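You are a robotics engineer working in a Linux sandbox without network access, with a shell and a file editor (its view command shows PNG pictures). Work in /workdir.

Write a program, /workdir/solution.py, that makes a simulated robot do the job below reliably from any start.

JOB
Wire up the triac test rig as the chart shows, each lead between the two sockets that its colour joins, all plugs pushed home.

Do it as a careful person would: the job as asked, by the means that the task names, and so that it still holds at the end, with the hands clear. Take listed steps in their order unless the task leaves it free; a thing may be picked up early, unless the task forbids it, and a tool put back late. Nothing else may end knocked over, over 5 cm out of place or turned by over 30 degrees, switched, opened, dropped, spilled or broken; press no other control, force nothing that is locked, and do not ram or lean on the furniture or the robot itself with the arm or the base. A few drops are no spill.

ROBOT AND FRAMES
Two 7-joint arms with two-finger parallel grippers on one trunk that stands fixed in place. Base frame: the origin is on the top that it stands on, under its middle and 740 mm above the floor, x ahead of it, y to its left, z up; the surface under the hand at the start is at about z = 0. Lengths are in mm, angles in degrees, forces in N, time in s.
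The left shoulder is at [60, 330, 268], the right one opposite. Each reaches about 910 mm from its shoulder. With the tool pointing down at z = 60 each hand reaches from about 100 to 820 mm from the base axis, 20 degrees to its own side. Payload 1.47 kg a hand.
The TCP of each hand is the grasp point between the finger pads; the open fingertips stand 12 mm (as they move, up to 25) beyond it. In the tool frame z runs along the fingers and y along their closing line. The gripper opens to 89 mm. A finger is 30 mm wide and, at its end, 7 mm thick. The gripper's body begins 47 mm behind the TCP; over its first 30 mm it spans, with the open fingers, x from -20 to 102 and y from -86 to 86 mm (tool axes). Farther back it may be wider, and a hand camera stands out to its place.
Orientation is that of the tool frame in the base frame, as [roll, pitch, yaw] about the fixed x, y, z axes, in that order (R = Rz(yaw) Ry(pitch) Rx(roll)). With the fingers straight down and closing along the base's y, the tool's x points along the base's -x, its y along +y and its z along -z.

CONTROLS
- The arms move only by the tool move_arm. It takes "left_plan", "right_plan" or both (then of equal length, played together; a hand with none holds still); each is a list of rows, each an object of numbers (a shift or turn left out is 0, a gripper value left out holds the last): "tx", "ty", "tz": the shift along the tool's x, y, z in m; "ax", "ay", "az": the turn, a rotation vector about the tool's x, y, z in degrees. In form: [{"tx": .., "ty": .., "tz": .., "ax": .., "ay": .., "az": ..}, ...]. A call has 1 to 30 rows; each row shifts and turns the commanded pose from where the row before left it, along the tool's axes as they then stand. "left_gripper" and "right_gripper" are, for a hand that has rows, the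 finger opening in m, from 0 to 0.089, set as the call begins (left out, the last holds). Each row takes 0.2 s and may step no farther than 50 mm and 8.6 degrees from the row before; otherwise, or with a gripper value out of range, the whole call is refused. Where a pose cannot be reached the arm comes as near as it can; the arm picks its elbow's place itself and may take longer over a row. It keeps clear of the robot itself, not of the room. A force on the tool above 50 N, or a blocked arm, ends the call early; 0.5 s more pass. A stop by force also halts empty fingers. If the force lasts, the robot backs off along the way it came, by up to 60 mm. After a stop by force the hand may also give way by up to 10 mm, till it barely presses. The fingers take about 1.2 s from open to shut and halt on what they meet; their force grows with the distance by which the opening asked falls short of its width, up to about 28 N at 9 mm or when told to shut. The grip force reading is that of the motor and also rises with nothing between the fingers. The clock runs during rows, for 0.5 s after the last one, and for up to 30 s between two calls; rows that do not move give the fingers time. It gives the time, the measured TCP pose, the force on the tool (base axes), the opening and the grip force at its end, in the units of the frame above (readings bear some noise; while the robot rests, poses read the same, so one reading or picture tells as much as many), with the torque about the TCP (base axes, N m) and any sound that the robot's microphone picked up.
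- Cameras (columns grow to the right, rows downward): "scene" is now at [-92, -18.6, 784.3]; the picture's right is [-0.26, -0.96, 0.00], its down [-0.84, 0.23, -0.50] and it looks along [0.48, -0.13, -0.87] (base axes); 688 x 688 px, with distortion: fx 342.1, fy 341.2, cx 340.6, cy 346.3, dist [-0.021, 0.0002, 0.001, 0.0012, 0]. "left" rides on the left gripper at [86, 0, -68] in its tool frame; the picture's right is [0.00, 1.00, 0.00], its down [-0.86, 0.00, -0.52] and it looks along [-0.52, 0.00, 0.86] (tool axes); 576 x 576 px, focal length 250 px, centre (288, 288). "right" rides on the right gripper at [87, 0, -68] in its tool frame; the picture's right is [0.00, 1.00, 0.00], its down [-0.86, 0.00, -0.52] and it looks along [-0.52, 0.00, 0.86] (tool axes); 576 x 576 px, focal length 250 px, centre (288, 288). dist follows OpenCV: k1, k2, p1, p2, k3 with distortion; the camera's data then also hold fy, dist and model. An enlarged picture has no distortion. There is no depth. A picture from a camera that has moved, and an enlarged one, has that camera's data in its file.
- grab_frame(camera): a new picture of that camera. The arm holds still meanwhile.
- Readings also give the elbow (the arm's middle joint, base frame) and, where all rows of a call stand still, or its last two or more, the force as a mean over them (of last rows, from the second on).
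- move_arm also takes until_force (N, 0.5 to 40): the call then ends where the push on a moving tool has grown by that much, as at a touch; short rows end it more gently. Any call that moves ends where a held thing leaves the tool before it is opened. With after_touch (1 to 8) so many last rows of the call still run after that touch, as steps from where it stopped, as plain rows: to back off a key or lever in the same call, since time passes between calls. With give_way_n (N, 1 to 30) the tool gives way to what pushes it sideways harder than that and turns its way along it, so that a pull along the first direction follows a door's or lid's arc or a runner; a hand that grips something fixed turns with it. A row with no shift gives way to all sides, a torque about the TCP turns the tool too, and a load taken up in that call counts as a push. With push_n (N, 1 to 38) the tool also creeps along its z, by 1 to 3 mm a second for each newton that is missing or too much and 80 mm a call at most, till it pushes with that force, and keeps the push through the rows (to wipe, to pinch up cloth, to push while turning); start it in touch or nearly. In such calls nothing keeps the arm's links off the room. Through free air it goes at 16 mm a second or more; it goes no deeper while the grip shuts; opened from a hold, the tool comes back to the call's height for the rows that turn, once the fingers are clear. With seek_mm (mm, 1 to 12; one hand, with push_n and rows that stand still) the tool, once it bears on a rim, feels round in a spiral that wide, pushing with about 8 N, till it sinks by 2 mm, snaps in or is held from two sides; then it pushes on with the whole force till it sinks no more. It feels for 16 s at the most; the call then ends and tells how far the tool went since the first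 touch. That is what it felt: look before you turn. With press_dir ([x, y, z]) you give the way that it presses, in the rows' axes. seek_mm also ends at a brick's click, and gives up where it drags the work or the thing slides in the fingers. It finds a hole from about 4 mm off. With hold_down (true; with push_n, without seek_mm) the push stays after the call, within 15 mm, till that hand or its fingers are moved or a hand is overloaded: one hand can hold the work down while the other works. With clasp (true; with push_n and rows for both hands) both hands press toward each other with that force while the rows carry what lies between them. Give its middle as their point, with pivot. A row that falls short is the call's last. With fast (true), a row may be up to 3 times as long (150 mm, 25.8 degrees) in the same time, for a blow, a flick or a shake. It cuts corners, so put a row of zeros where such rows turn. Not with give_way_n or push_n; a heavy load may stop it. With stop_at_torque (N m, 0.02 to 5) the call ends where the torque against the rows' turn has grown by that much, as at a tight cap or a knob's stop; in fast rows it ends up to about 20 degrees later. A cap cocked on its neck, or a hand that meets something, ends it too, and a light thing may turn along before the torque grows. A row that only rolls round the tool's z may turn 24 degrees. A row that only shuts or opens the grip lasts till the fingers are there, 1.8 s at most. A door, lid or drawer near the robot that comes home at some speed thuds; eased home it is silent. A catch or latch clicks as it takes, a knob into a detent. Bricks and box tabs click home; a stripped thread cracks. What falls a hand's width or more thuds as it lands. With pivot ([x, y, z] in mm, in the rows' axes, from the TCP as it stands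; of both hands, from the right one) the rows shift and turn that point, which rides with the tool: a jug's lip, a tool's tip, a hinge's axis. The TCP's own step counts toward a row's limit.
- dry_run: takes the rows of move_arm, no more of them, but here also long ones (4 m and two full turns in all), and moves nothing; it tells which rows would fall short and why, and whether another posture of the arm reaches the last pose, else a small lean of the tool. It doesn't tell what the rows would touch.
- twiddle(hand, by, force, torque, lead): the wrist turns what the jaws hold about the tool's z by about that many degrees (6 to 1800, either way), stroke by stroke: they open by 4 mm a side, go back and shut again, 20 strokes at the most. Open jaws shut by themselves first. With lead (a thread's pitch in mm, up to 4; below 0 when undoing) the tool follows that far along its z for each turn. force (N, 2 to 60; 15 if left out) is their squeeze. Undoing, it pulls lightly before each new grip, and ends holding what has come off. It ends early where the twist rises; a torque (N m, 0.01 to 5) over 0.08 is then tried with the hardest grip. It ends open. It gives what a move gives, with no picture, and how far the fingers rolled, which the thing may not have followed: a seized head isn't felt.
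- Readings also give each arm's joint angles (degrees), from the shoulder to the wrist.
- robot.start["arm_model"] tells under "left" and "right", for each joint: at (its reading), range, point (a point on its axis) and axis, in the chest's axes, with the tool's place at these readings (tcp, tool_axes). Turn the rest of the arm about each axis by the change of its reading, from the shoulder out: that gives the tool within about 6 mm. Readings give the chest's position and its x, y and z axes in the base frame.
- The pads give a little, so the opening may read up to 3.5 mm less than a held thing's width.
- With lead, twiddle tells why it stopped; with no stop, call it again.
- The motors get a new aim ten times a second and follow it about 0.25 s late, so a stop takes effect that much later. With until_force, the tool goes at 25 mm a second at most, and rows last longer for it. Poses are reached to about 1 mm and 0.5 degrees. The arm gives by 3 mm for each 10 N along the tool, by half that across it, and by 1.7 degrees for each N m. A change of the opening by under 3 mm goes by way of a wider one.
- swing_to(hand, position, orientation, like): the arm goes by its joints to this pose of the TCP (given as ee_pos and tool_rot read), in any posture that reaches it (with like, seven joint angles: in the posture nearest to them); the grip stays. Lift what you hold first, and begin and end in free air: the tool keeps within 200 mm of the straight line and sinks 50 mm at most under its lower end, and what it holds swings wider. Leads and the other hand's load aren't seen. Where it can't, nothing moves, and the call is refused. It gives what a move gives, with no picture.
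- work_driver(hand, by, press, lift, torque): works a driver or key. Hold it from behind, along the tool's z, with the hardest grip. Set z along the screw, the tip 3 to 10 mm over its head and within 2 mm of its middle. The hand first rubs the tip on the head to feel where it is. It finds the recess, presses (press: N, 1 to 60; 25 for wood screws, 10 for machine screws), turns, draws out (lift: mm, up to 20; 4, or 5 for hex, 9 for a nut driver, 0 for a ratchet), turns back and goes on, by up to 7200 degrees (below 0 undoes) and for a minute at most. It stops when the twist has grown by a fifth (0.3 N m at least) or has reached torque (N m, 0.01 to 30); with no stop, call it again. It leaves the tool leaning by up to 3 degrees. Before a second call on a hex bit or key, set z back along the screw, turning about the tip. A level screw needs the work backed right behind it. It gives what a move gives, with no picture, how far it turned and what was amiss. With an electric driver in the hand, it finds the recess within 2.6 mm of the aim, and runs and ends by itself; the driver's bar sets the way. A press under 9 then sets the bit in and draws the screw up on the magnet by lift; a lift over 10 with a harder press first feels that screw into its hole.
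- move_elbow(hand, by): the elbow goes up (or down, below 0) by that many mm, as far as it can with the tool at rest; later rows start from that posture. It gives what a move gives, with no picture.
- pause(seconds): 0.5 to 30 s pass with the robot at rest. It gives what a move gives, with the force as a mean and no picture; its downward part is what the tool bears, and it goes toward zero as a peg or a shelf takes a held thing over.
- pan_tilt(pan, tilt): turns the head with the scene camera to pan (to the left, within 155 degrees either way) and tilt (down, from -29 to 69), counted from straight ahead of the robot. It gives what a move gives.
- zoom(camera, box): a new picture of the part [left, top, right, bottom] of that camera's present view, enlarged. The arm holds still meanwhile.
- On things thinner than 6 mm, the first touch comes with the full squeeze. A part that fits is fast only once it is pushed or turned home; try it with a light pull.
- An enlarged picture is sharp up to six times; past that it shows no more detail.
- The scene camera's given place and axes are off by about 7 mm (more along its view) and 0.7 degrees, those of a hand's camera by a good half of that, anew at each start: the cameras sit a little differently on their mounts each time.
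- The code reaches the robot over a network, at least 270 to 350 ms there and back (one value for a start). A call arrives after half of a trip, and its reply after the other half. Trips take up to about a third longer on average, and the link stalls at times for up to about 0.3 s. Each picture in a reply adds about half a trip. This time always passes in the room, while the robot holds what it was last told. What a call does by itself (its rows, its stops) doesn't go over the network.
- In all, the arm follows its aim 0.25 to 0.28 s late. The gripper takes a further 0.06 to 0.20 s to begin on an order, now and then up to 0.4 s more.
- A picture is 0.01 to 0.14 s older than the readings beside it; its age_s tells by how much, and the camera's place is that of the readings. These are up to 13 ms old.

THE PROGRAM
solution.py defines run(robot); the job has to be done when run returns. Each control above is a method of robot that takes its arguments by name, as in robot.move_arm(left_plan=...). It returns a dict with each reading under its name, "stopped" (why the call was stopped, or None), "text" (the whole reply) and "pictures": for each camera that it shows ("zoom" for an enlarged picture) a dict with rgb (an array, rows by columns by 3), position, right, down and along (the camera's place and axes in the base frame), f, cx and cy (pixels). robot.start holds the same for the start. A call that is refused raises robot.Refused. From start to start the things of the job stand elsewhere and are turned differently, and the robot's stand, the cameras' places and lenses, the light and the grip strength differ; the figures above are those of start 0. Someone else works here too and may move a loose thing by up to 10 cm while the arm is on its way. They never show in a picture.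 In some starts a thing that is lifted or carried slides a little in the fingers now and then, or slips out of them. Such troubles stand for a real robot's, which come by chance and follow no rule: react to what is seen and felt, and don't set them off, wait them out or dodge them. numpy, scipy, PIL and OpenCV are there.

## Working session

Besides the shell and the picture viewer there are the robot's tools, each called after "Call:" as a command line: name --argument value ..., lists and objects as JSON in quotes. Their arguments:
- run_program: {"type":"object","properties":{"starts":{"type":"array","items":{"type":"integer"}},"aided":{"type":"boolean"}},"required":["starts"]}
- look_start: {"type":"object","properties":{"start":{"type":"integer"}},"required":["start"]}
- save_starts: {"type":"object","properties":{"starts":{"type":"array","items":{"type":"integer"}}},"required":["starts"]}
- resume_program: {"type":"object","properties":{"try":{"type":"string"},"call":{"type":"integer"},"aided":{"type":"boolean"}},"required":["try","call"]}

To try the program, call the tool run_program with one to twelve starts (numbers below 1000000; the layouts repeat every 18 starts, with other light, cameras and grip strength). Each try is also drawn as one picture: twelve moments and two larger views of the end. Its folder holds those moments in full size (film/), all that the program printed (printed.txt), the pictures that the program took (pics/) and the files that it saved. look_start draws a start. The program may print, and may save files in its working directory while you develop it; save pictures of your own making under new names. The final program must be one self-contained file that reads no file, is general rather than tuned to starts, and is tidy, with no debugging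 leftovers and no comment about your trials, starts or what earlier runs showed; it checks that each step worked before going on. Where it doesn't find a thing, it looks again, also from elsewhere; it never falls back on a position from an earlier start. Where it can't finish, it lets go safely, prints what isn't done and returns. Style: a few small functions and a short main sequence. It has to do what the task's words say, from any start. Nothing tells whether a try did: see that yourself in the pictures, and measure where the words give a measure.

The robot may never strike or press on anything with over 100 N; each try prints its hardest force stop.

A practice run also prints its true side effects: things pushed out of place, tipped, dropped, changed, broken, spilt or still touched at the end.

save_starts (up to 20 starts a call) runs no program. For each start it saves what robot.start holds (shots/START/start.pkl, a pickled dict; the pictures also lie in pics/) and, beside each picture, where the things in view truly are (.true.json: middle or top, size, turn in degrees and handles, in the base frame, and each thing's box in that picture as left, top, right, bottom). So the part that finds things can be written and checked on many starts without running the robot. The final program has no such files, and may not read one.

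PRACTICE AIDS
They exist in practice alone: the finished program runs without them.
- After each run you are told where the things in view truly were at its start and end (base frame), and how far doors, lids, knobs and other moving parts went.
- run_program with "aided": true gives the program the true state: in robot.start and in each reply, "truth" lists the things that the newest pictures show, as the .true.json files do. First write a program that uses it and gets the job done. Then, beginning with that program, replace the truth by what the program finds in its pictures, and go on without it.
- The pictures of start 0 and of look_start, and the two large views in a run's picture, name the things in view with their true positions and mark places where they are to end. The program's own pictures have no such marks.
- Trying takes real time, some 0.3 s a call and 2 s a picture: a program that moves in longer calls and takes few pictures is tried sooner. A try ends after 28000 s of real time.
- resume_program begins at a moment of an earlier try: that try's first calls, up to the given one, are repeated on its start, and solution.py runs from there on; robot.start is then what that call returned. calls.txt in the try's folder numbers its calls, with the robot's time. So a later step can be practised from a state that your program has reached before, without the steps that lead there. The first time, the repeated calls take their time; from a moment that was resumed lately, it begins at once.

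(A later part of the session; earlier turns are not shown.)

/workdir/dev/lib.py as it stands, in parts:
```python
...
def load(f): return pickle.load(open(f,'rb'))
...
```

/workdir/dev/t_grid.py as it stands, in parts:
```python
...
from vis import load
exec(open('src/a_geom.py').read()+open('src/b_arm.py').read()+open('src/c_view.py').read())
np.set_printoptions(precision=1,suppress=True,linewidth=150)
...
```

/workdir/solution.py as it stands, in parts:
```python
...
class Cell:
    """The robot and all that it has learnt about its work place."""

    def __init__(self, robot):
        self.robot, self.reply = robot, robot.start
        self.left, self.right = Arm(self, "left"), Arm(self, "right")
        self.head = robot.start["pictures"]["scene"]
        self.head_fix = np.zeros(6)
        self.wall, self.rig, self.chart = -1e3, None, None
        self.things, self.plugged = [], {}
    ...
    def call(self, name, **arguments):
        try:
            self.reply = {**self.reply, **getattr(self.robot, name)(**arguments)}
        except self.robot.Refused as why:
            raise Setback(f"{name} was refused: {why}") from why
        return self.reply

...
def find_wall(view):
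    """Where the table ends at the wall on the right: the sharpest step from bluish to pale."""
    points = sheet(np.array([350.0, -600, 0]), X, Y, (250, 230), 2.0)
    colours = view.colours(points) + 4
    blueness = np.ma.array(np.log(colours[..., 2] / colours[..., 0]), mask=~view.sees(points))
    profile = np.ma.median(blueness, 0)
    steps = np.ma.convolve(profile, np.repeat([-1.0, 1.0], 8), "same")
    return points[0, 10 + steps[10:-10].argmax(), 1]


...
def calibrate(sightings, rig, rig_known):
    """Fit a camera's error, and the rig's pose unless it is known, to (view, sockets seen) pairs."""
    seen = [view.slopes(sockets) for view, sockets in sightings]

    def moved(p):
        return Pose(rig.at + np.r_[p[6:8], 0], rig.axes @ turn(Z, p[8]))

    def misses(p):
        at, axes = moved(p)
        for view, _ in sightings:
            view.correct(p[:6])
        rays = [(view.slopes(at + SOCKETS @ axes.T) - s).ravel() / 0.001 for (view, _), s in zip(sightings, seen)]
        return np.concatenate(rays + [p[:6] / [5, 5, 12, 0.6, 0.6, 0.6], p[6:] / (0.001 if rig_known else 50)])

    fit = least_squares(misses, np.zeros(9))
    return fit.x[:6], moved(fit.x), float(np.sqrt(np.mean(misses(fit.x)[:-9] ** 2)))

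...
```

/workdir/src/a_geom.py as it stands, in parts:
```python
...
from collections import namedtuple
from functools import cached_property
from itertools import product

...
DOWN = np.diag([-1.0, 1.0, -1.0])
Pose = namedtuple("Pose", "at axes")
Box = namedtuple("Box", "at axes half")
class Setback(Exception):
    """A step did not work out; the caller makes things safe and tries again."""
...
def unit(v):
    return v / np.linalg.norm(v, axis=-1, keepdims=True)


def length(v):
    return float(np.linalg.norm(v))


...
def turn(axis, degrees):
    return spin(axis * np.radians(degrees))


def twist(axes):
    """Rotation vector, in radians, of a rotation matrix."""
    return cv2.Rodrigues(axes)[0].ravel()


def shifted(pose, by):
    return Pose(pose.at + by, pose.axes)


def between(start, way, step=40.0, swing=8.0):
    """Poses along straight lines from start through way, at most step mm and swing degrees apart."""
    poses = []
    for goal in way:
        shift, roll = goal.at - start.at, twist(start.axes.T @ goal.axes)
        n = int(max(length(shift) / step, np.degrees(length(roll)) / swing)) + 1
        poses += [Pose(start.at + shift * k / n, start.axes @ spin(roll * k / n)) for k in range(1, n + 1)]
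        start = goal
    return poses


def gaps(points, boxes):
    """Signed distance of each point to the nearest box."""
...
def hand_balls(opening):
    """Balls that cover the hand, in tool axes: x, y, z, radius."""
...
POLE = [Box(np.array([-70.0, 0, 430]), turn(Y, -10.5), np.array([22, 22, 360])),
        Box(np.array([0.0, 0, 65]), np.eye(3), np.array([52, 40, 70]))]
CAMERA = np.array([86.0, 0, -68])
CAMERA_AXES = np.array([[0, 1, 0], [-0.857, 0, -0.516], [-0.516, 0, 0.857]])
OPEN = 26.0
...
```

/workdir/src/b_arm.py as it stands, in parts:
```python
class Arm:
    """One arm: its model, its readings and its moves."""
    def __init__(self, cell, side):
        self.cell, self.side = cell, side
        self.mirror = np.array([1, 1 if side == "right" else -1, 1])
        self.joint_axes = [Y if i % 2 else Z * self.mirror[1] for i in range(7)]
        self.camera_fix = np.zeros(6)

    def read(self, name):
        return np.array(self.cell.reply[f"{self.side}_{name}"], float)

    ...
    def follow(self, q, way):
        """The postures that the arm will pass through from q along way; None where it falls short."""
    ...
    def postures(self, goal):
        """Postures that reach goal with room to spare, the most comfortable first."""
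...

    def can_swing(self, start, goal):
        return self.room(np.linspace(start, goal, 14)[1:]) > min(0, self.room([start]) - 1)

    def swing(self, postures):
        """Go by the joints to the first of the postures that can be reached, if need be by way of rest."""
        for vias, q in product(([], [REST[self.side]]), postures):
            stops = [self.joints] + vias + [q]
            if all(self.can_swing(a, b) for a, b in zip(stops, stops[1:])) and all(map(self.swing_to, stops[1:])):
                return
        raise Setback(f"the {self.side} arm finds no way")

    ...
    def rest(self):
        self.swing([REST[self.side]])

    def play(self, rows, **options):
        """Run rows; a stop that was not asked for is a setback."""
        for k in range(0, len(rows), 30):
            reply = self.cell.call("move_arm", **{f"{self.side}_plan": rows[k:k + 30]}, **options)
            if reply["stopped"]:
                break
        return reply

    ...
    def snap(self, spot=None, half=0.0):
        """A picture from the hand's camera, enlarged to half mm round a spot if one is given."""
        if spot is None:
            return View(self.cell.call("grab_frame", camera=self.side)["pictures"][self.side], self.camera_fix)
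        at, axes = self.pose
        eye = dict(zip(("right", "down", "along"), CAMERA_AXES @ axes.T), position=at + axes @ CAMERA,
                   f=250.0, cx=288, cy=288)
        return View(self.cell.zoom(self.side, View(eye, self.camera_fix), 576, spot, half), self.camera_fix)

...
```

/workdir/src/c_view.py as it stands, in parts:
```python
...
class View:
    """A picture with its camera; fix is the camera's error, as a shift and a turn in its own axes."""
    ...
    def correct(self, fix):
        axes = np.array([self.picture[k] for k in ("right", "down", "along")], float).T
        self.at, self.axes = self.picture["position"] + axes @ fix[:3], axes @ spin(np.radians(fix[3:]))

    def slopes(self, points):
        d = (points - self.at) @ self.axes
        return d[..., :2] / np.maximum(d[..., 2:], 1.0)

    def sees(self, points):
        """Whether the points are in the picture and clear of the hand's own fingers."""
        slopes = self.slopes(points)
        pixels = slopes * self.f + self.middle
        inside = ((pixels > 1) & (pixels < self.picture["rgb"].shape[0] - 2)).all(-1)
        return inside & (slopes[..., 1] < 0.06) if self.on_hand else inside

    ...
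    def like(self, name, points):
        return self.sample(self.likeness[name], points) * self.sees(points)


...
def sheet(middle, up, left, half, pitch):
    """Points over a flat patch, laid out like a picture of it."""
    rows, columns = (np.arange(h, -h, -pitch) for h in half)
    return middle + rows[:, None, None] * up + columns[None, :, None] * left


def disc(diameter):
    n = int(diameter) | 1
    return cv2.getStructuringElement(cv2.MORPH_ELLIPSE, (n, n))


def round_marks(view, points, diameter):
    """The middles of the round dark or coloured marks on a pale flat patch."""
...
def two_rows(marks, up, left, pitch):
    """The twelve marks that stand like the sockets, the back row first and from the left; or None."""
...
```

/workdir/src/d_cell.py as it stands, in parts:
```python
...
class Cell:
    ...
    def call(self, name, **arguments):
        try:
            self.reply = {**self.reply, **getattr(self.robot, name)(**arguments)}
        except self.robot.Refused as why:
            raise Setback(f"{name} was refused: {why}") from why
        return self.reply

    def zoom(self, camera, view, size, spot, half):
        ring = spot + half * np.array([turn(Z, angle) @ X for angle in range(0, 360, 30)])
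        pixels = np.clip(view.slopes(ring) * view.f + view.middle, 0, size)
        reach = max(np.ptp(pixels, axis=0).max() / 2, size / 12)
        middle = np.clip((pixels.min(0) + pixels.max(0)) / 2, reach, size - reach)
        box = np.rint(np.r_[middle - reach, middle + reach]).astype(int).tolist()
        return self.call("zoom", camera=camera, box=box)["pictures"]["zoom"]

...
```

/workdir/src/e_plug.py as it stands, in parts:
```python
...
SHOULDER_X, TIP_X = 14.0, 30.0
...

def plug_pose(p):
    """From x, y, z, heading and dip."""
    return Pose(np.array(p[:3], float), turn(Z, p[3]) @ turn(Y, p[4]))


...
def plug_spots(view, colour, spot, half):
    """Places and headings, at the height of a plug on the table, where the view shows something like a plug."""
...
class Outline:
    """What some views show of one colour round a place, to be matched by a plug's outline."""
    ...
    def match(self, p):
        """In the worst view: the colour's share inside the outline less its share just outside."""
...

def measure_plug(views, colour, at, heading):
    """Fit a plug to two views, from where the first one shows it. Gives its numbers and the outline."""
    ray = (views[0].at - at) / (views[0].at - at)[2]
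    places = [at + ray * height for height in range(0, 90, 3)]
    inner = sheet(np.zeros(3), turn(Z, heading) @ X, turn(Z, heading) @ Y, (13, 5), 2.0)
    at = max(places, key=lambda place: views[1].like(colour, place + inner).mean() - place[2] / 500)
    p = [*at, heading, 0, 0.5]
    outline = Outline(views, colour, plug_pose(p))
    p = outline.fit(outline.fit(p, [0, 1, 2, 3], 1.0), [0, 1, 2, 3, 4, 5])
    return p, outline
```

View /tmp/lay0.png

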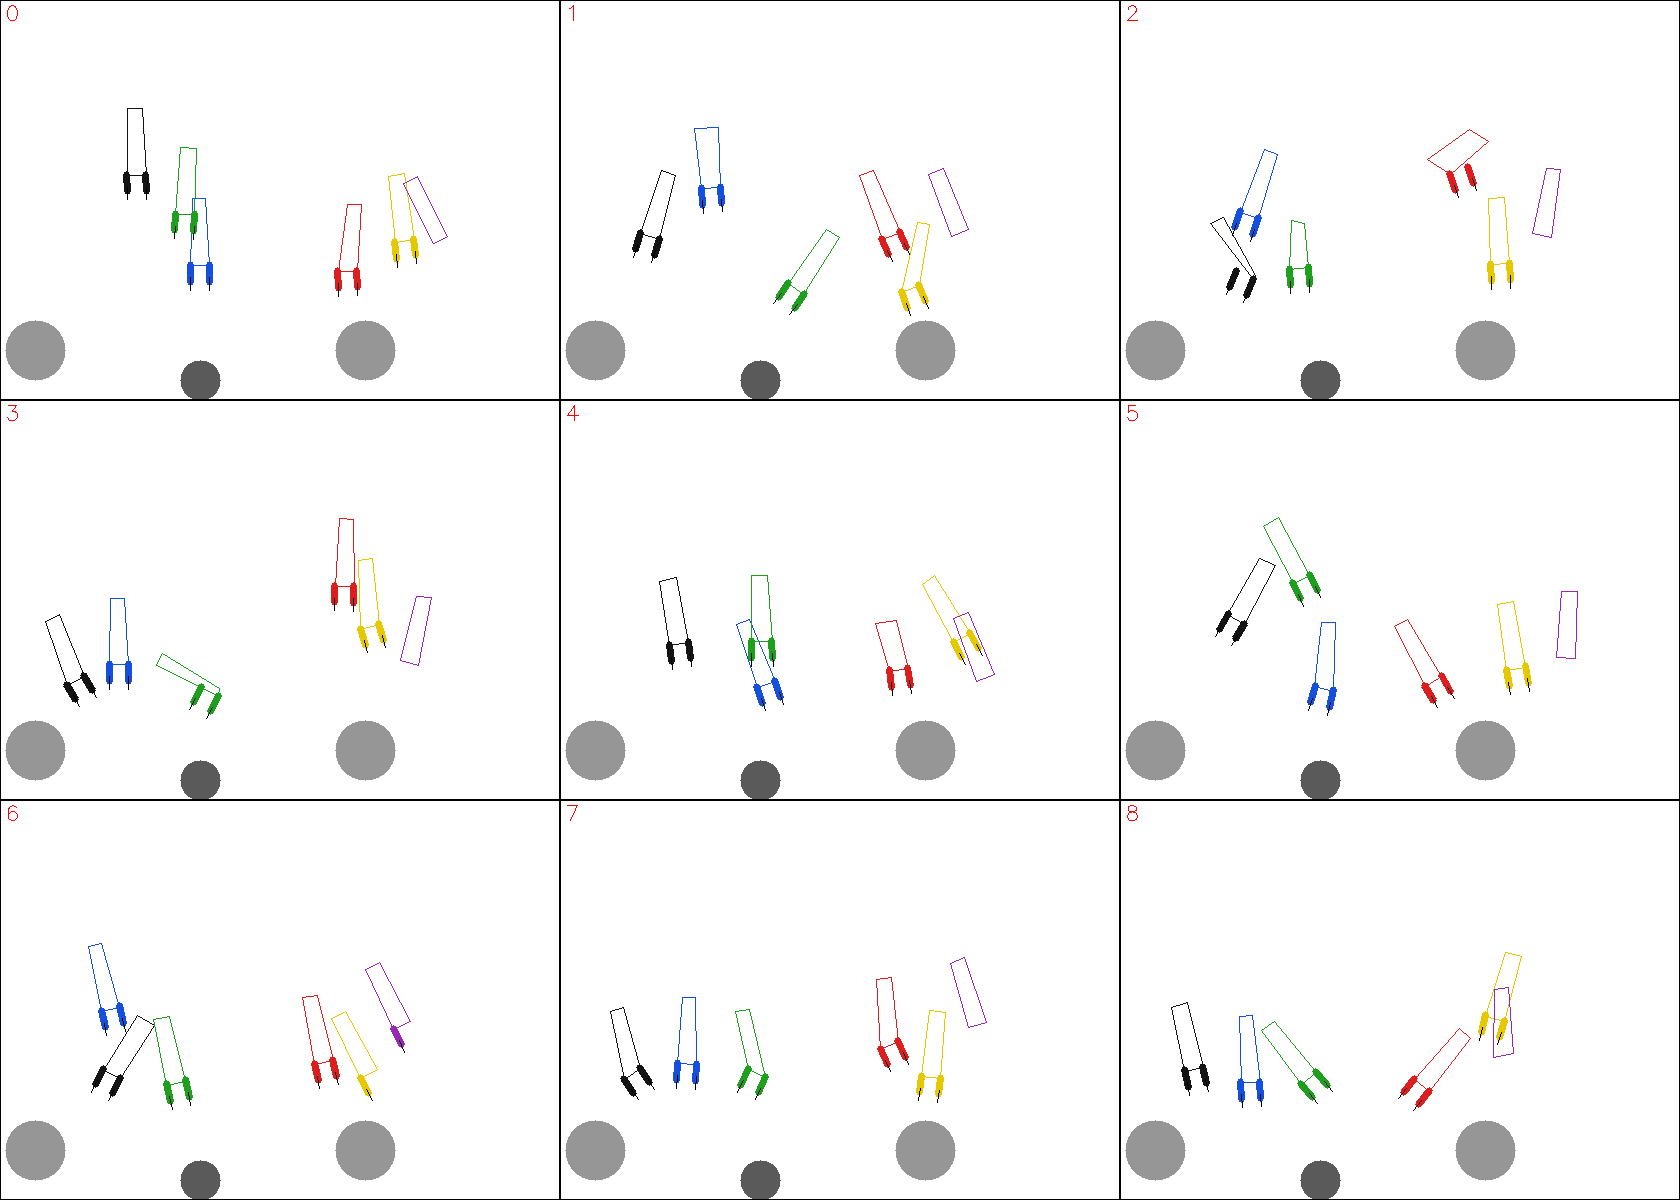

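View /tmp/lay1.png

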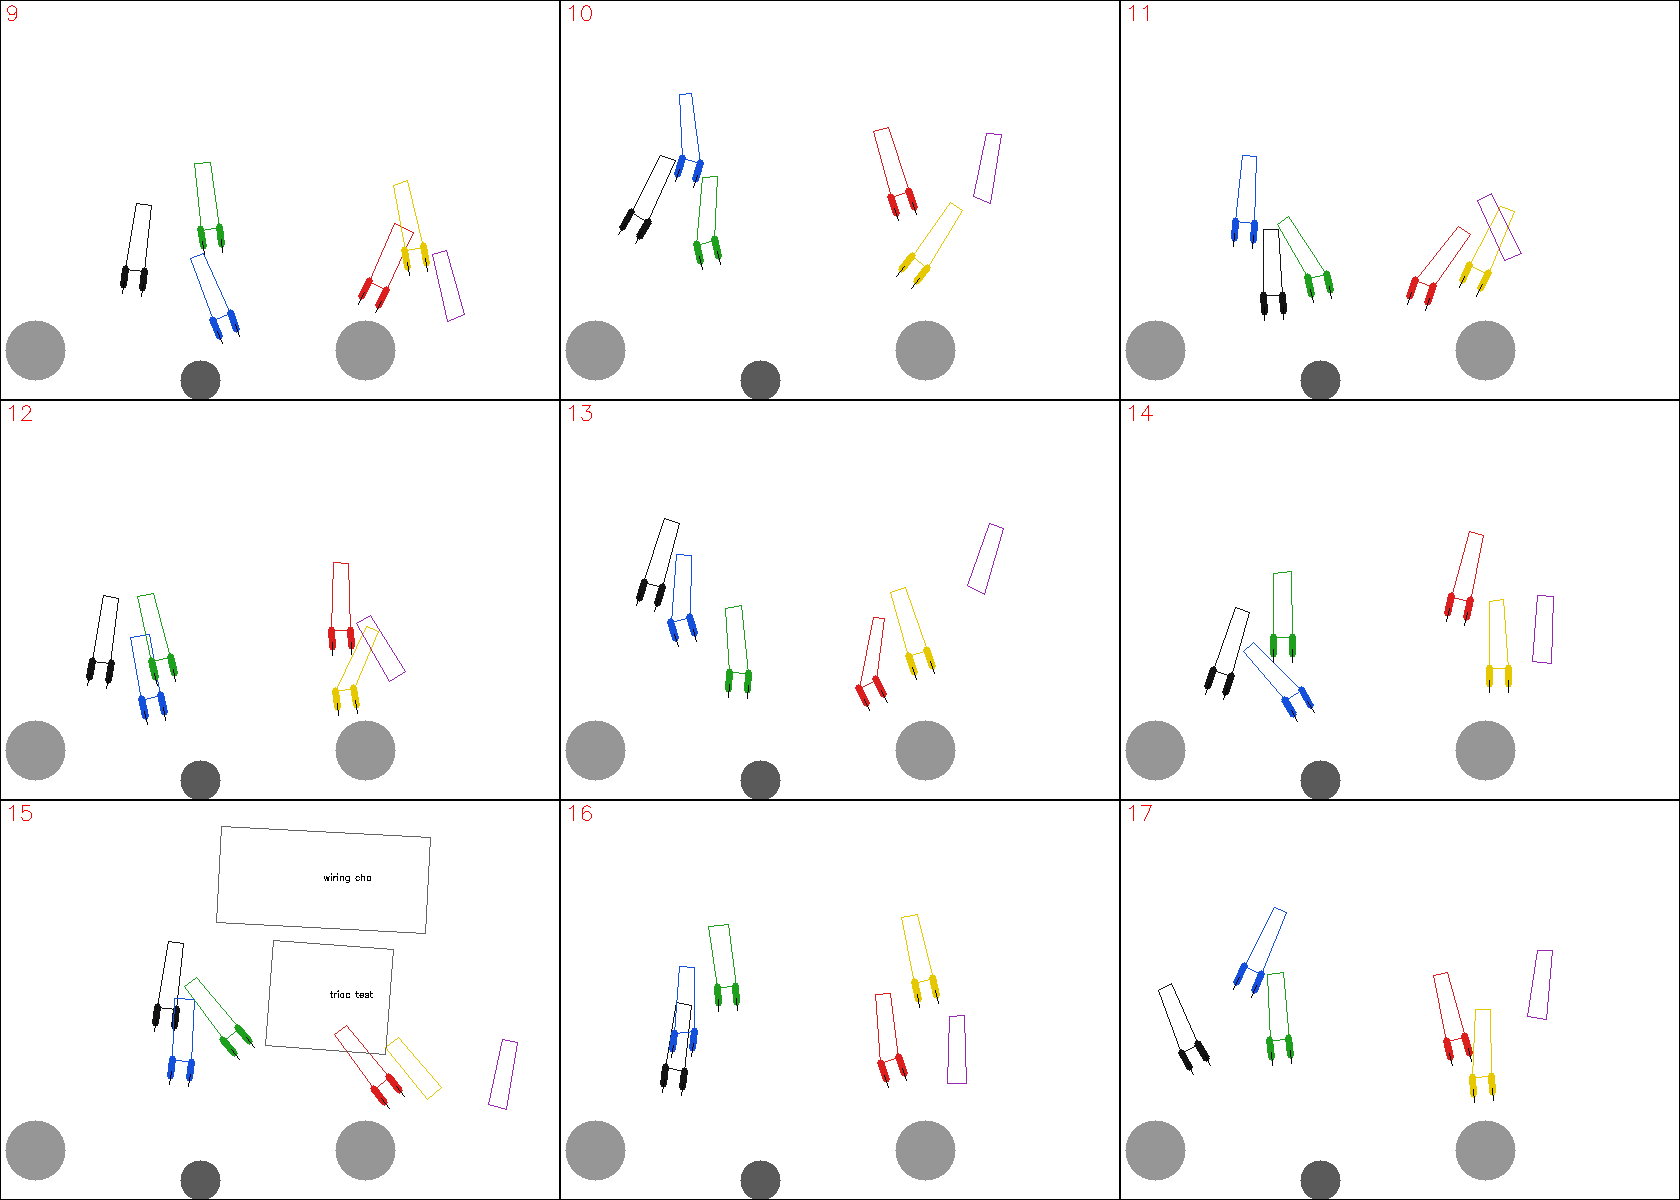

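```bash
cd /workdir && python - <<'E'
import re
s=open('src/a_geom.py').read()
s=s.replace('''def between(start''','''def compose(frame, pose):
    """A pose given in a frame, in the axes that the frame is given in."""
    return Pose(frame.at + frame.axes @ pose.at, frame.axes @ pose.axes)


def backed(pose, by):
    """A tool's pose drawn back along its fingers."""
    return shifted(pose, -by * pose.axes[:, 2])


def raised(pose, height):
    return shifted(pose, (height - pose.at[2]) * Z)


def orbited(pose, spot, axis, degrees):
    return compose(Pose(spot, turn(axis, degrees)), shifted(pose, -spot))


def between(start''')
open('src/a_geom.py','w').write(s)

s=open('src/b_arm.py').read()
s=s.replace('''        self.camera_fix = np.zeros(6)
''','''        self.camera_fix, self.white = np.zeros(6), 1.0
''')
i=s.index('    def play(self'); 
s=s[:i]+'''    def reach(self, goals):
        """Swing to the first of the tool's poses that can be reached."""
        for goal in goals:
            with suppress(Setback):
                return self.swing(self.postures(goal))
        raise Setback(f"the {self.side} arm cannot get there")

    def play(self, rows, **options):
        """Run rows and tell whether they ran to their end; a stop that was not asked for is a setback."""
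        for k in range(0, len(rows), 30):
            stopped = self.cell.call("move_arm", **{f"{self.side}_plan": rows[k:k + 30]}, **options)["stopped"]
            if stopped and not options:
                raise Setback(f"the {self.side} arm was stopped: {stopped}")
            if stopped:
                return False
        return True

    def move(self, *way, step=36.0, **options):
        """Move the tool along straight lines, easing into the last pose."""
        here, rows = self.pose, []
        poses = between(here, way, step)
        poses[-1:] = between(([here] + poses)[-2], poses[-1:], step / 2.5, 4)
        for pose in poses:
            row = np.r_[(pose.at - here.at) @ here.axes / 1000, np.degrees(twist(here.axes.T @ pose.axes))]
            rows.append(dict(zip(("tx", "ty", "tz", "ax", "ay", "az"), row.tolist())))
            here = pose
        return self.play(rows + [{}], **options)

    def grip(self, opening):
        self.play([{}], **{f"{self.side}_gripper": opening / 1000})

    def snap(self, spot, half):
        """A picture from the hand's camera, enlarged to half mm round a spot."""
        self.play([{}])
        at, axes = self.pose
        eye = dict(zip(("right", "down", "along"), CAMERA_AXES @ axes.T), position=at + axes @ CAMERA,
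                   f=250.0, cx=288, cy=288)
        picture = self.cell.zoom(self.side, View(eye, self.camera_fix), 576, spot, half)
        return View(picture, self.camera_fix, white=self.white)


def looking(spot, distance, yaws=(0, 30, -30, 60), leans=(0, 15, -15, 30), tilt=0):
    """Poses of the tool that have the spot in the middle of the camera's free view."""
    for lean, yaw in product(leans, yaws):
        axes = turn(Z, yaw) @ turn(Y, lean) @ turn(X, tilt) @ DOWN
        yield Pose(spot - axes @ (CAMERA + distance * np.array([-0.17, 0, 0.98])), axes)
'''
open('src/b_arm.py','w').write(s)
s=open('src/a_geom.py').read()
s=s.replace('from functools import cached_property\nfrom itertools import product','from contextlib import suppress\nfrom functools import cached_property\nfrom itertools import islice, product')
open('src/a_geom.py','w').write(s)
E
python - <<'E'
import json,glob
S={}
for f in glob.glob('/workdir/shots/*/pics/*.true.json'):
    for t in json.load(open(f))['things']:
        if 'size' in t and 'plug' not in t['name'] and 'lead' not in t['name']: S.setdefault(t['name'],[]).append((t['size'],t.get('centre',t.get('top'))))
for k,v in S.items(): print(k,len(v),v[0], 'ymin',min(c[1] for _,c in v))
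E
```

```text
triac test rig 3 ([240.0, 210.0, 60.0], [365.0, -259.0, 30.0]) ymin -259.0
wiring chart 3 ([420.0, 193.0, 265.0], [600.0, -247.0, 133.0]) ymin -247.0
```

```bash
cd /workdir && cat > src/d_cell.py <<'E'


# ---------------------------------------------------------------- the work place

PANEL = 48.0
SOCKETS = np.array([(u, v, 0.0) for u in (35, -40) for v in (95, 57, 19, -19, -57, -95)])
CHART_LEAN, CHART_ROWS = 30.0, np.repeat([163.5, 88.5], 6)
CELL = 2.0
FLOOR = sheet(np.array([370.0, -130, 2]), X, Y, (350, 640), CELL)


class Cell:
    """The robot and all that it has learnt about its work place."""

    def __init__(self, robot):
        self.robot, self.reply = robot, robot.start
        self.left, self.right = Arm(self, "left"), Arm(self, "right")
        self.head = robot.start["pictures"]["scene"]
        self.wall, self.rig, self.chart = -1e3, None, None
        self.wiring = {}   # colour: its two sockets
        self.plugged = {}  # socket: the pose of the plug in it
        self.hints = {colour: [] for colour in COLOURS}
        self.covered = np.ones(FLOOR.shape[:2], bool)
        self.traces = {colour: ~self.covered for colour in COLOURS}
        self.chance = np.random.default_rng(0)

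    def other(self, arm):
        return self.right if arm is self.left else self.left

    def call(self, name, **arguments):
        try:
            self.reply = {**self.reply, **getattr(self.robot, name)(**arguments)}
        except self.robot.Refused as why:
            raise Setback(f"{name} was refused: {why}") from why
        return self.reply

    def zoom(self, camera, view, size, spot, half):
        ring = spot + half * np.array([turn(Z, angle) @ X for angle in range(0, 360, 30)])
        pixels = np.clip(view.slopes(ring) * view.f + view.middle, 0, size)
        reach = max(np.ptp(pixels, axis=0).max() / 2, size / 12)
        middle = np.clip((pixels.min(0) + pixels.max(0)) / 2, reach, size - reach)
        box = np.rint(np.r_[middle - reach, middle + reach]).astype(int).tolist()
        return self.call("zoom", camera=camera, box=box)["pictures"]["zoom"]

    def head_view(self, spot, half):
        return View(self.zoom("scene", View(self.head), len(self.head["rgb"]), spot, half), on_hand=False)

    def on_rig(self, points):
        return self.rig.at + np.asarray(points, float) @ self.rig.axes.T

    def socket(self, number):
        return self.on_rig(SOCKETS[number])

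    def empty(self, colour):
        return [number for number in self.wiring[colour] if number not in self.plugged]

    def anchor(self, colour):
        """Where the lead is plugged in with one end, or None."""
        return next((self.socket(number) for number in self.wiring[colour] if number in self.plugged), None)

    def obstacles(self):
        big = np.full(3, 2000.0)
        boxes = [Box(at, np.eye(3), big) for at in (-2000 * Z, (self.wall - 2000) * Y, 2720 * X)] + POLE
        if self.rig:
            parts = [((0, 0, -24), (106, 121, 24)), ((90, 0, 0), (16, 121, 13)), ((-82, -38, 0), (14, 24, 13))]
            parts += [(SOCKETS[number] + 18 * Z, (6.5, 6.5, 19)) for number in self.plugged]
            boxes += [Box(self.on_rig(at), self.rig.axes, np.array(half)) for at, half in parts]
        return boxes + [self.chart] * bool(self.chart)


def find_wall(view):
    """Where the table ends at the wall on the right: the sharpest step from bluish to pale."""
    points = sheet(np.array([350.0, -600, 0]), X, Y, (250, 230), 2.0)
    colours = view.colours(points) + 4
    blueness = np.ma.array(np.log(colours[..., 2] / colours[..., 0]), mask=~view.sees(points))
    steps = np.ma.convolve(np.ma.median(blueness, 0), np.repeat([-1.0, 1.0], 8), "same")
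    return points[0, 10 + steps[10:-10].argmax(), 1]


def see_sockets(view, middle, half, pitch):
    return two_rows(round_marks(view, sheet(middle, X, Y, half, pitch), 17.5), X, Y, 38.0)


def rows_pose(marks):
    """The middle of twelve marks, and level axes with y along their rows."""
    left = SOCKETS[:, 1] @ marks
    return Pose(marks.mean(0), turn(Z, np.degrees(np.arctan2(-left[0], left[1]))))


def panel_white(cell, view):
    return np.median(view.colours(sheet(cell.rig.at, X, Y, (60, 100), 4)), (0, 1))


def calibrate(sightings, rig, rig_known):
    """Fit a camera's error, and the rig's pose unless it is known, to (view, sockets seen) pairs."""
    seen = [view.slopes(sockets) for view, sockets in sightings]

    def moved(p):
        return Pose(rig.at + np.r_[p[6:8], 0], rig.axes @ turn(Z, p[8]))

    def misses(p):
        at, axes = moved(p)
        for view, _ in sightings:
            view.correct(p[:6])
        rays = [(view.slopes(at + SOCKETS @ axes.T) - s).ravel() / 0.001 for (view, _), s in zip(sightings, seen)]
        return np.concatenate(rays + [p[:6] / [5, 5, 12, 0.6, 0.6, 0.6], p[6:] / (0.001 if rig_known else 50)])

    fit = least_squares(misses, np.zeros(9))
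    misses(fit.x)
    return fit.x[:6], moved(fit.x)


def read_chart(cell, view, dots):
    """Note where the chart stands and which two sockets each colour joins on it."""
    rays = dots - view.at
    dots = view.at + rays * ((CHART_ROWS - view.at[2]) / rays[:, 2])[:, None]
    at, axes = rows_pose(dots)
    axes = axes @ turn(Y, CHART_LEAN)
    cell.chart = Box(at + axes @ [40, -62.5, 8], axes, np.array([45, 218, 162]))
    patch = sheet(np.zeros(3), axes[:, 2], axes[:, 1], (7, 7), 1.0)
    rgb = np.array([np.median(view.colours(dot + patch), (0, 1)) for dot in dots]) / panel_white(cell, view) + 0.01
    hues = np.log(rgb[:, ::2] / rgb[:, 1:2])
    wanted = np.repeat([*HUES.values(), BLACK_HUE], 2, axis=0)
    _, sockets = linear_sum_assignment(np.linalg.norm(unit(wanted)[:, None] * 0 + wanted[:, None] - hues, axis=-1) ** 2)
    cell.wiring = dict(zip(COLOURS, np.sort(sockets.reshape(6, 2)).tolist()))


def find_rig_and_chart(cell):
    """Find both with the head's camera; where that fails, turn the head and look again."""
    up = turn(Y, CHART_LEAN) @ Z
    for pan, tilt in product((-15, -30, 0), (58, 48)):
        view = cell.head_view(np.array([520.0, -100, 80]), 430)
        sockets = see_sockets(view, np.array([380.0, -160, PANEL]), (220, 340), 1.0)
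        dots = two_rows(round_marks(view, sheet(np.array([590.0, -100, 125]), up, Y, (260, 420), 1.5), 24), up, Y, 45)
        if sockets is not None and dots is not None:
            cell.rig = compose(rows_pose(sockets), Pose(-SOCKETS.mean(0), np.eye(3)))
            return read_chart(cell, view, dots)
        cell.call("pan_tilt", pan=pan, tilt=tilt)
        cell.head = cell.call("grab_frame", camera="scene")["pictures"]["scene"]
    raise Setback("the rig and its chart are not to be seen")


def adjust_camera(cell, arm):
    """See the sockets from several sides: that tells the camera's error and, the first time, the rig's exact pose."""
    cell.other(arm).rest()
    sightings, spot = [], cell.rig.at
    for poses in (looking(spot, 330, tilt=20), looking(spot, 190), looking(spot, 280, tilt=-22),
                  looking(spot, 280, (90, 60, 30, 0), (35, 25))):
        with suppress(Setback):
            arm.reach(poses)
            view = arm.snap(spot, 130)
            sockets = see_sockets(view, spot, (110, 150), 0.5)
            sightings += [(view, sockets)] * (sockets is not None)
    if len(sightings) < 2:
        raise Setback(f"the {arm.side} camera does not see the sockets")
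    arm.camera_fix, cell.rig = calibrate(sightings, cell.rig, rig_known=arm is cell.right)
    arm.white = panel_white(cell, sightings[0][0])
E
sed -i 's/unit(wanted)\[:, None\] \* 0 + wanted/wanted/' src/d_cell.py
cat > src/f_look.py <<'E'


# ---------------------------------------------------------------- looking for plugs

Plug = namedtuple("Plug", "colour numbers pose views crowding")
SIGHT = 190.0


def stations(cell):
    """Places to look at that together cover the table within reach."""
    x, y, _ = cell.rig.at
    side = max(cell.wall + 130, y - 260)
    places = [(280, side), (480, side), (180, cell.wall + 150), (x - 160, y), (260, y + 250), (260, 240), (460, y + 260),
              (x, y), (480, 240), (140, 100), (x + 150, y), (330, 380)]
    return [np.array([*place, 0.0]) for place in places]


def note_floor(cell, views):
    """Keep where the views show bare table, and where each colour."""
    seen = np.any([view.sees(FLOOR) for view in views], 0)
    cell.covered[seen] = np.all([view.like("table", FLOOR) < 0.4 for view in views], 0)[seen]
    for colour, trace in cell.traces.items():
        trace[seen] = np.any([view.like(colour, FLOOR) > 0.4 for view in views], 0)[seen]


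def glance(cell, spot):
    """Look down at a place with the nearer hand and note what may be plugs there. Gives the arm and its view."""
    arms = [cell.left, cell.right] if spot[1] > min(cell.rig.at[1] - 30, -200) else [cell.right, cell.left]
    for arm in arms:
        with suppress(Setback):
            cell.other(arm).rest()
            arm.reach(looking(spot, 330))
            view = arm.snap(spot, SIGHT)
            note_floor(cell, [view])
            for colour in filter(cell.empty, COLOURS):
                unseen = [hint for hint in cell.hints[colour] if not view.sees(hint[0] + CROSS).all()]
                cell.hints[colour] = plug_spots(view, colour, spot, SIGHT + 60) + unseen
            return arm, view
    raise Setback("no hand can look there")


def settle(cell, colour, views, p):
    """The plug that fits the views near the numbers p, taken as flat unless it clearly is not; or None."""
    outline = Outline(views, colour, plug_pose(p))
    p = outline.fit(p, [0, 1, 2, 3, 4, 5])
    flat = outline.fit([*p[:2], 6 + PANEL * (p[2] > PANEL - 10), p[3], 0, p[5]], [0, 1, 3, 5])
    if np.sum(outline.misses(flat) ** 2) < np.sum(outline.misses(p) ** 2) + 7 * len(views):
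        p = flat
    pose = plug_pose(p)
    if outline.match(p) < 0.72 or gaps(pose.at, cell.obstacles()) < 0 or not looks_wired(views, colour, pose):
        return None
    beside = sheet(pose.at, pose.axes[:, 0], pose.axes[:, 1], (14, 18), 1.0)[:, np.r_[:8, 29:36]]
    crowding = np.mean(np.min([np.max([view.like(c, beside) for c in COLOURS], 0) for view in views], 0))
    return Plug(colour, p, pose, views, crowding)


def inspect(cell, colour, spot):
    """The loose plugs of a colour near a place, measured from two sides."""
    arm, first = glance(cell, spot)
    hints = [hint for hint in cell.hints[colour] if first.sees(hint[0] + CROSS).all()]
    if not hints:
        return []
    at, heading = min(hints, key=lambda hint: length(hint[0] - spot))
    along = turn(Z, heading) @ X
    away = np.sign(np.cross(along, Z) @ (at - cell.rig.at))
    arm.reach(orbited(shifted(arm.pose, (at - spot) * [1, 1, 0]), at, axis, angle * away)
              for axis in (along, np.cross(along, Z)) for angle in (22, -22, 14, -14))
    views = [first, arm.snap(at, SIGHT - 40)]
    note_floor(cell, views)
    plugs = []
    for at, heading in hints:
        plug = views[1].sees(at + CROSS).all() and settle(cell, colour, views, rough_plug(views, colour, at, heading))
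        if plug and all(length(plug.pose.at - other.pose.at) > 9 for other in plugs):
            plugs.append(plug)
    return sorted(plugs, key=lambda plug: plug.crowding)


def find(cell, colour):
    """The loose plugs of a colour: looked for where they were last seen or laid, then everywhere."""
    tried, anchor = [], cell.anchor(colour)
    while True:
        places = [at * [1, 1, 0] for at, _ in cell.hints[colour]] + stations(cell)
        places = [at for at in places if all(length(at - old) > 70 for old in tried)
                  and (anchor is None or length(at - anchor) < TETHER + 120)]
        if not places:
            raise Setback(f"no loose {colour} plug is to be seen")
        tried.append(places[0])
        with suppress(Setback):
            plugs = inspect(cell, colour, places[0])
            if plugs:
                return plugs
E
python - <<'E'
s=open('/workdir/src/e_plug.py').read()
i=s.index('def measure_plug')
s=s[:i]+'''def rough_plug(views, colour, at, heading):
    """A plug's numbers, roughly, from where the first view shows it and how high the second one puts it."""
    ray = (views[0].at - at) / (views[0].at - at)[2]
    places = [at + ray * height for height in range(0, 90, 3)]
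    inner = sheet(np.zeros(3), turn(Z, heading) @ X, turn(Z, heading) @ Y, (13, 5), 2.0)
    at = max(places, key=lambda place: views[1].like(colour, place + inner).mean() - place[2] / 500)
    p = [*at, heading, 0, 0.5]
    return Outline(views, colour, plug_pose(p)).fit(p, [0, 1, 2, 3], 1.0)


def looks_wired(views, colour, plug):
    """Whether a thin cable of the plug's colour leaves its tail."""
    tail = sheet(plug.at - 25 * plug.axes[:, 0], plug.axes[:, 0], plug.axes[:, 1], (5, 8), 1.0)
    return any(view.like(colour, tail).max(1).mean() > 0.4 for view in views)
'''
s=s.replace('''def plug_pose(p):''','''CROSS = 28 * np.array([X, -X, Y, -Y])


def plug_pose(p):''').replace(", 1.7)]\n\n\nCROSS",", 1.7)]\nCROSS")
open('/workdir/src/e_plug.py','w').write(s)
E
cat > src/g_plan.py <<'E'


# ---------------------------------------------------------------- planning

Hold = namedtuple("Hold", "pose opening")
Plan = namedtuple("Plan", "arm plug hold posture delivery")
Delivery = namedtuple("Delivery", "way goal socket trailing")
HOIST, TETHER, LUMP = 420.0, 250.0, 20.0


def holding(lean, flip=0, skew=0, lift=1.0):
    """The tool's pose in a plug's frame: leaning toward the cable, the pads' lowest corner lift above the plug's bed."""
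    axes = turn(Z, skew) @ turn(Y, -lean) @ turn(Z, 180 + flip) @ DOWN
    cos, sin = np.cos(np.radians(lean)), np.sin(np.radians(lean))
    tips = np.array([np.sign(lean) * (12 - 15 * cos), 0, lift - 6 + 15 * abs(sin)])
    return Hold(Pose(tips - 25.5 * axes[:, 2], axes), OPEN + abs(skew) * 0.4)


def plugging_holds(lift=1.0):
    return [holding(lean, lift=lift) for lean in (50, 55, 44, 38)]


def moving_holds(lift=1.0):
    ways = product((0, 20, -20, 35, -35), (25, 0, 45, -20), (0, 180))
    return [holding(lean, flip, skew, lift) for skew, lean, flip in ways]


def floor_room(covered):
    """A function that tells how far points are from anything that covers the table."""
    distances = cv2.distanceTransform((~covered).astype(np.uint8), cv2.DIST_L2, 5) * CELL

    def room(points):
        cells = (FLOOR[0, 0, :2] - points[..., :2]) / CELL
        return ndimage.map_coordinates(distances, np.moveaxis(cells, -1, 0), order=1)
    return room


def lumps_but(cell, plug):
    """What covers the table, without cables and without this plug."""
    covered = cell.covered & (gaps(FLOOR, [Box(plug.at * [1, 1, 0], plug.axes, np.array([22, 10, 30]))]) > 0)
    return cv2.morphologyEx(covered.astype(np.uint8), cv2.MORPH_OPEN, disc(5)) > 0


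def hand_fits(cell, lumps, tool, opening):
    balls = hand_balls(opening)
    at, radius = tool.at + balls[:, :3] @ tool.axes.T, balls[:, 3]
    reach = np.sqrt(np.maximum(radius ** 2 - np.maximum(at[:, 2] - LUMP, 0) ** 2, 0))
    return (lumps(at) >= reach).all() and (gaps(at, cell.obstacles()) > radius).all()


def approach(grasp):
    return [shifted(backed(grasp, 90), 70 * Z), backed(grasp, 90), grasp]


def lifting(grasp, tethered):
    return [shifted(grasp, 35 * Z)] + [raised(grasp, HOIST)] * (not tethered)


def within_tether(pose, anchor):
    """Whether the cable reaches from a socket to a plug lying so, with slack for its bend."""
    return length((pose.at - 50 * pose.axes[:, 0] - anchor)[:2]) + 50 < TETHER


def resting_places(cell, anchor=None):
    """Poses for a plug on bare table, the roomiest first, where the left hand can take it for plugging in."""
    room, lumps = floor_room(cell.covered), floor_room(lumps_but(cell, cell.rig))
    hold, scored = holding(50), []
    for x, y, heading in product(range(140, 440, 20), range(-260, 240, 20), (180, 210, 240, 270)):
        pose = plug_pose([x, y, 6, heading, 0])
        if anchor is None or within_tether(pose, anchor):
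            spare = min(room(pose.at + np.outer([20, 0, -25, -50], pose.axes[:, 0])).min(), 55)
            scored += [(spare - length(pose.at - cell.rig.at) / 25 + cell.chance.uniform(0, 6), pose)] * int(spare > 16)
    for _, pose in sorted(scored, key=lambda item: -item[0]):
        grasps = [compose(orbited(pose, pose.at, Z, angle), hold.pose) for angle in (0, -20, 20)]
        if all(hand_fits(cell, lumps, grasp, OPEN + 20) for grasp in grasps) and cell.left.entries(approach(grasps[0])):
            yield pose


def laying(held, trailing):
    """Poses of a hoisted plug that lay the lead's other plug down as wished."""
    upright = -held.axes[2, 0]
    sag = -47 * upright * held.axes[:, 2] - 55 * (1 - upright) * held.axes[:, 0]
    touch = Pose((trailing.at + 30 * trailing.axes[:, 0] - sag) * [1, 1, 0] + (320 - 52 * upright) * Z, held.axes)
    return [raised(touch, HOIST), touch, shifted(touch, -75 * trailing.axes[:, 0] - 80 * Z)]


def plug_ins(cell, colour, start):
    """Ways for a lifted plug into one of its sockets."""
    anchor = cell.anchor(colour)
    for number in cell.empty(colour):
        socket = cell.socket(number)
        for trailing in islice(resting_places(cell, socket), 3) if anchor is None else [None]:
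            for heading in (180, 160, 200, 135):
                home = plug_pose([*(socket + SHOULDER_X * Z), heading, 90])
                over = raised(home, 160)
                way = laying(home, trailing) if trailing else [shifted(over, 0.65 * (start.at - over.at) * [1, 1, 0])]
                yield Delivery(way + [over], home, number, trailing)


def lay_downs(cell, colour, start):
    """Ways for a lifted plug to a place from which it can be plugged in."""
    anchor, room = cell.anchor(colour), floor_room(cell.covered)
    for goal in islice(resting_places(cell, anchor), 12):
        if anchor is None:
            ring = [goal.at - 170 * turn(Z, angle) @ goal.axes[:, 0] for angle in range(-100, 101, 20)]
            for at in sorted(ring, key=lambda at: -room(at + 1.5 * CROSS).mean())[:2]:
                trailing = plug_pose([*at, np.degrees(np.arctan2(*(at - goal.at)[1::-1])), 0])
                yield Delivery(laying(goal, trailing) + [raised(goal, 60)], goal, None, trailing)
        else:
            over = raised(goal, 130)
            yield Delivery([raised(Pose((2 * start.at + over.at) / 3, start.axes), 130), over, raised(goal, 60)], goal, None, None)


def leaving(tool):
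    return [backed(tool, 35), shifted(backed(tool, 45), 90 * Z)]


def deliverable(arm, q, hold, deliveries):
    """The first delivery that the arm can make from a posture with this hold, or None."""
    for delivery in deliveries:
        way = [compose(pose, hold.pose) for pose in delivery.way + [delivery.goal]]
        if (gaps(way[-1].at + hand_balls(OPEN)[:, :3] @ way[-1].axes.T, arm.cell.obstacles()) > hand_balls(OPEN)[:, 3]).all():
            if arm.room(arm.follow(q, way + leaving(way[-1]))) > 0:
                return delivery
    return None


def plan_with(cell, arm, plugs, holds, deliveries):
    """The first way for this arm to take one of the plugs and deliver it, or None."""
    for plug in plugs:
        lumps, options = floor_room(lumps_but(cell, plug.pose)), None
        for hold in holds(4.5 if plug.crowding > 0.02 else 1.0):
            grasp = compose(plug.pose, hold.pose)
            if not hand_fits(cell, lumps, grasp, hold.opening):
                continue
            way = approach(grasp) + lifting(grasp, cell.anchor(plug.colour) is not None)
            for first, last in arm.entries(way, hold.opening):
                options = options or list(deliveries(cell, plug.colour, plug.pose))
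                delivery = deliverable(arm, last, hold, options)
                if delivery:
                    return Plan(arm, plug, hold, first, delivery)
    return None


def make_plan(cell, plugs):
    """Plug one of the plugs in if it lies well for that; otherwise move it to where it does."""
    level = [plug for plug in plugs if abs(plug.numbers[4]) < 12 and plug.crowding < 0.1]
    arms = [cell.left, cell.right] if plugs[0].pose.at[1] > -200 else [cell.right, cell.left]
    tries = [(cell.left, level, plugging_holds, plug_ins)] + [(arm, plugs, moving_holds, lay_downs) for arm in arms]
    for arm, *choices in tries:
        plan = plan_with(cell, arm, *choices)
        if plan:
            return plan
    raise Setback(f"no hand can take a {plugs[0].colour} plug")
E
python - <<'E'
s=open('/workdir/src/b_arm.py').read()
s=s.replace('''    def can_swing(''','''    def entries(self, way, opening=OPEN):
        """First and last postures of the ways in which the arm can follow these poses."""
        paths = ([q] + self.follow(q, way[1:]) for q in self.postures(way[0]))
        return list(islice(((path[0], path[-1]) for path in paths if self.room(path, opening) > 0), 2))

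    def can_swing(''')
open('/workdir/src/b_arm.py','w').write(s)
E
```

```text
(no output)
```

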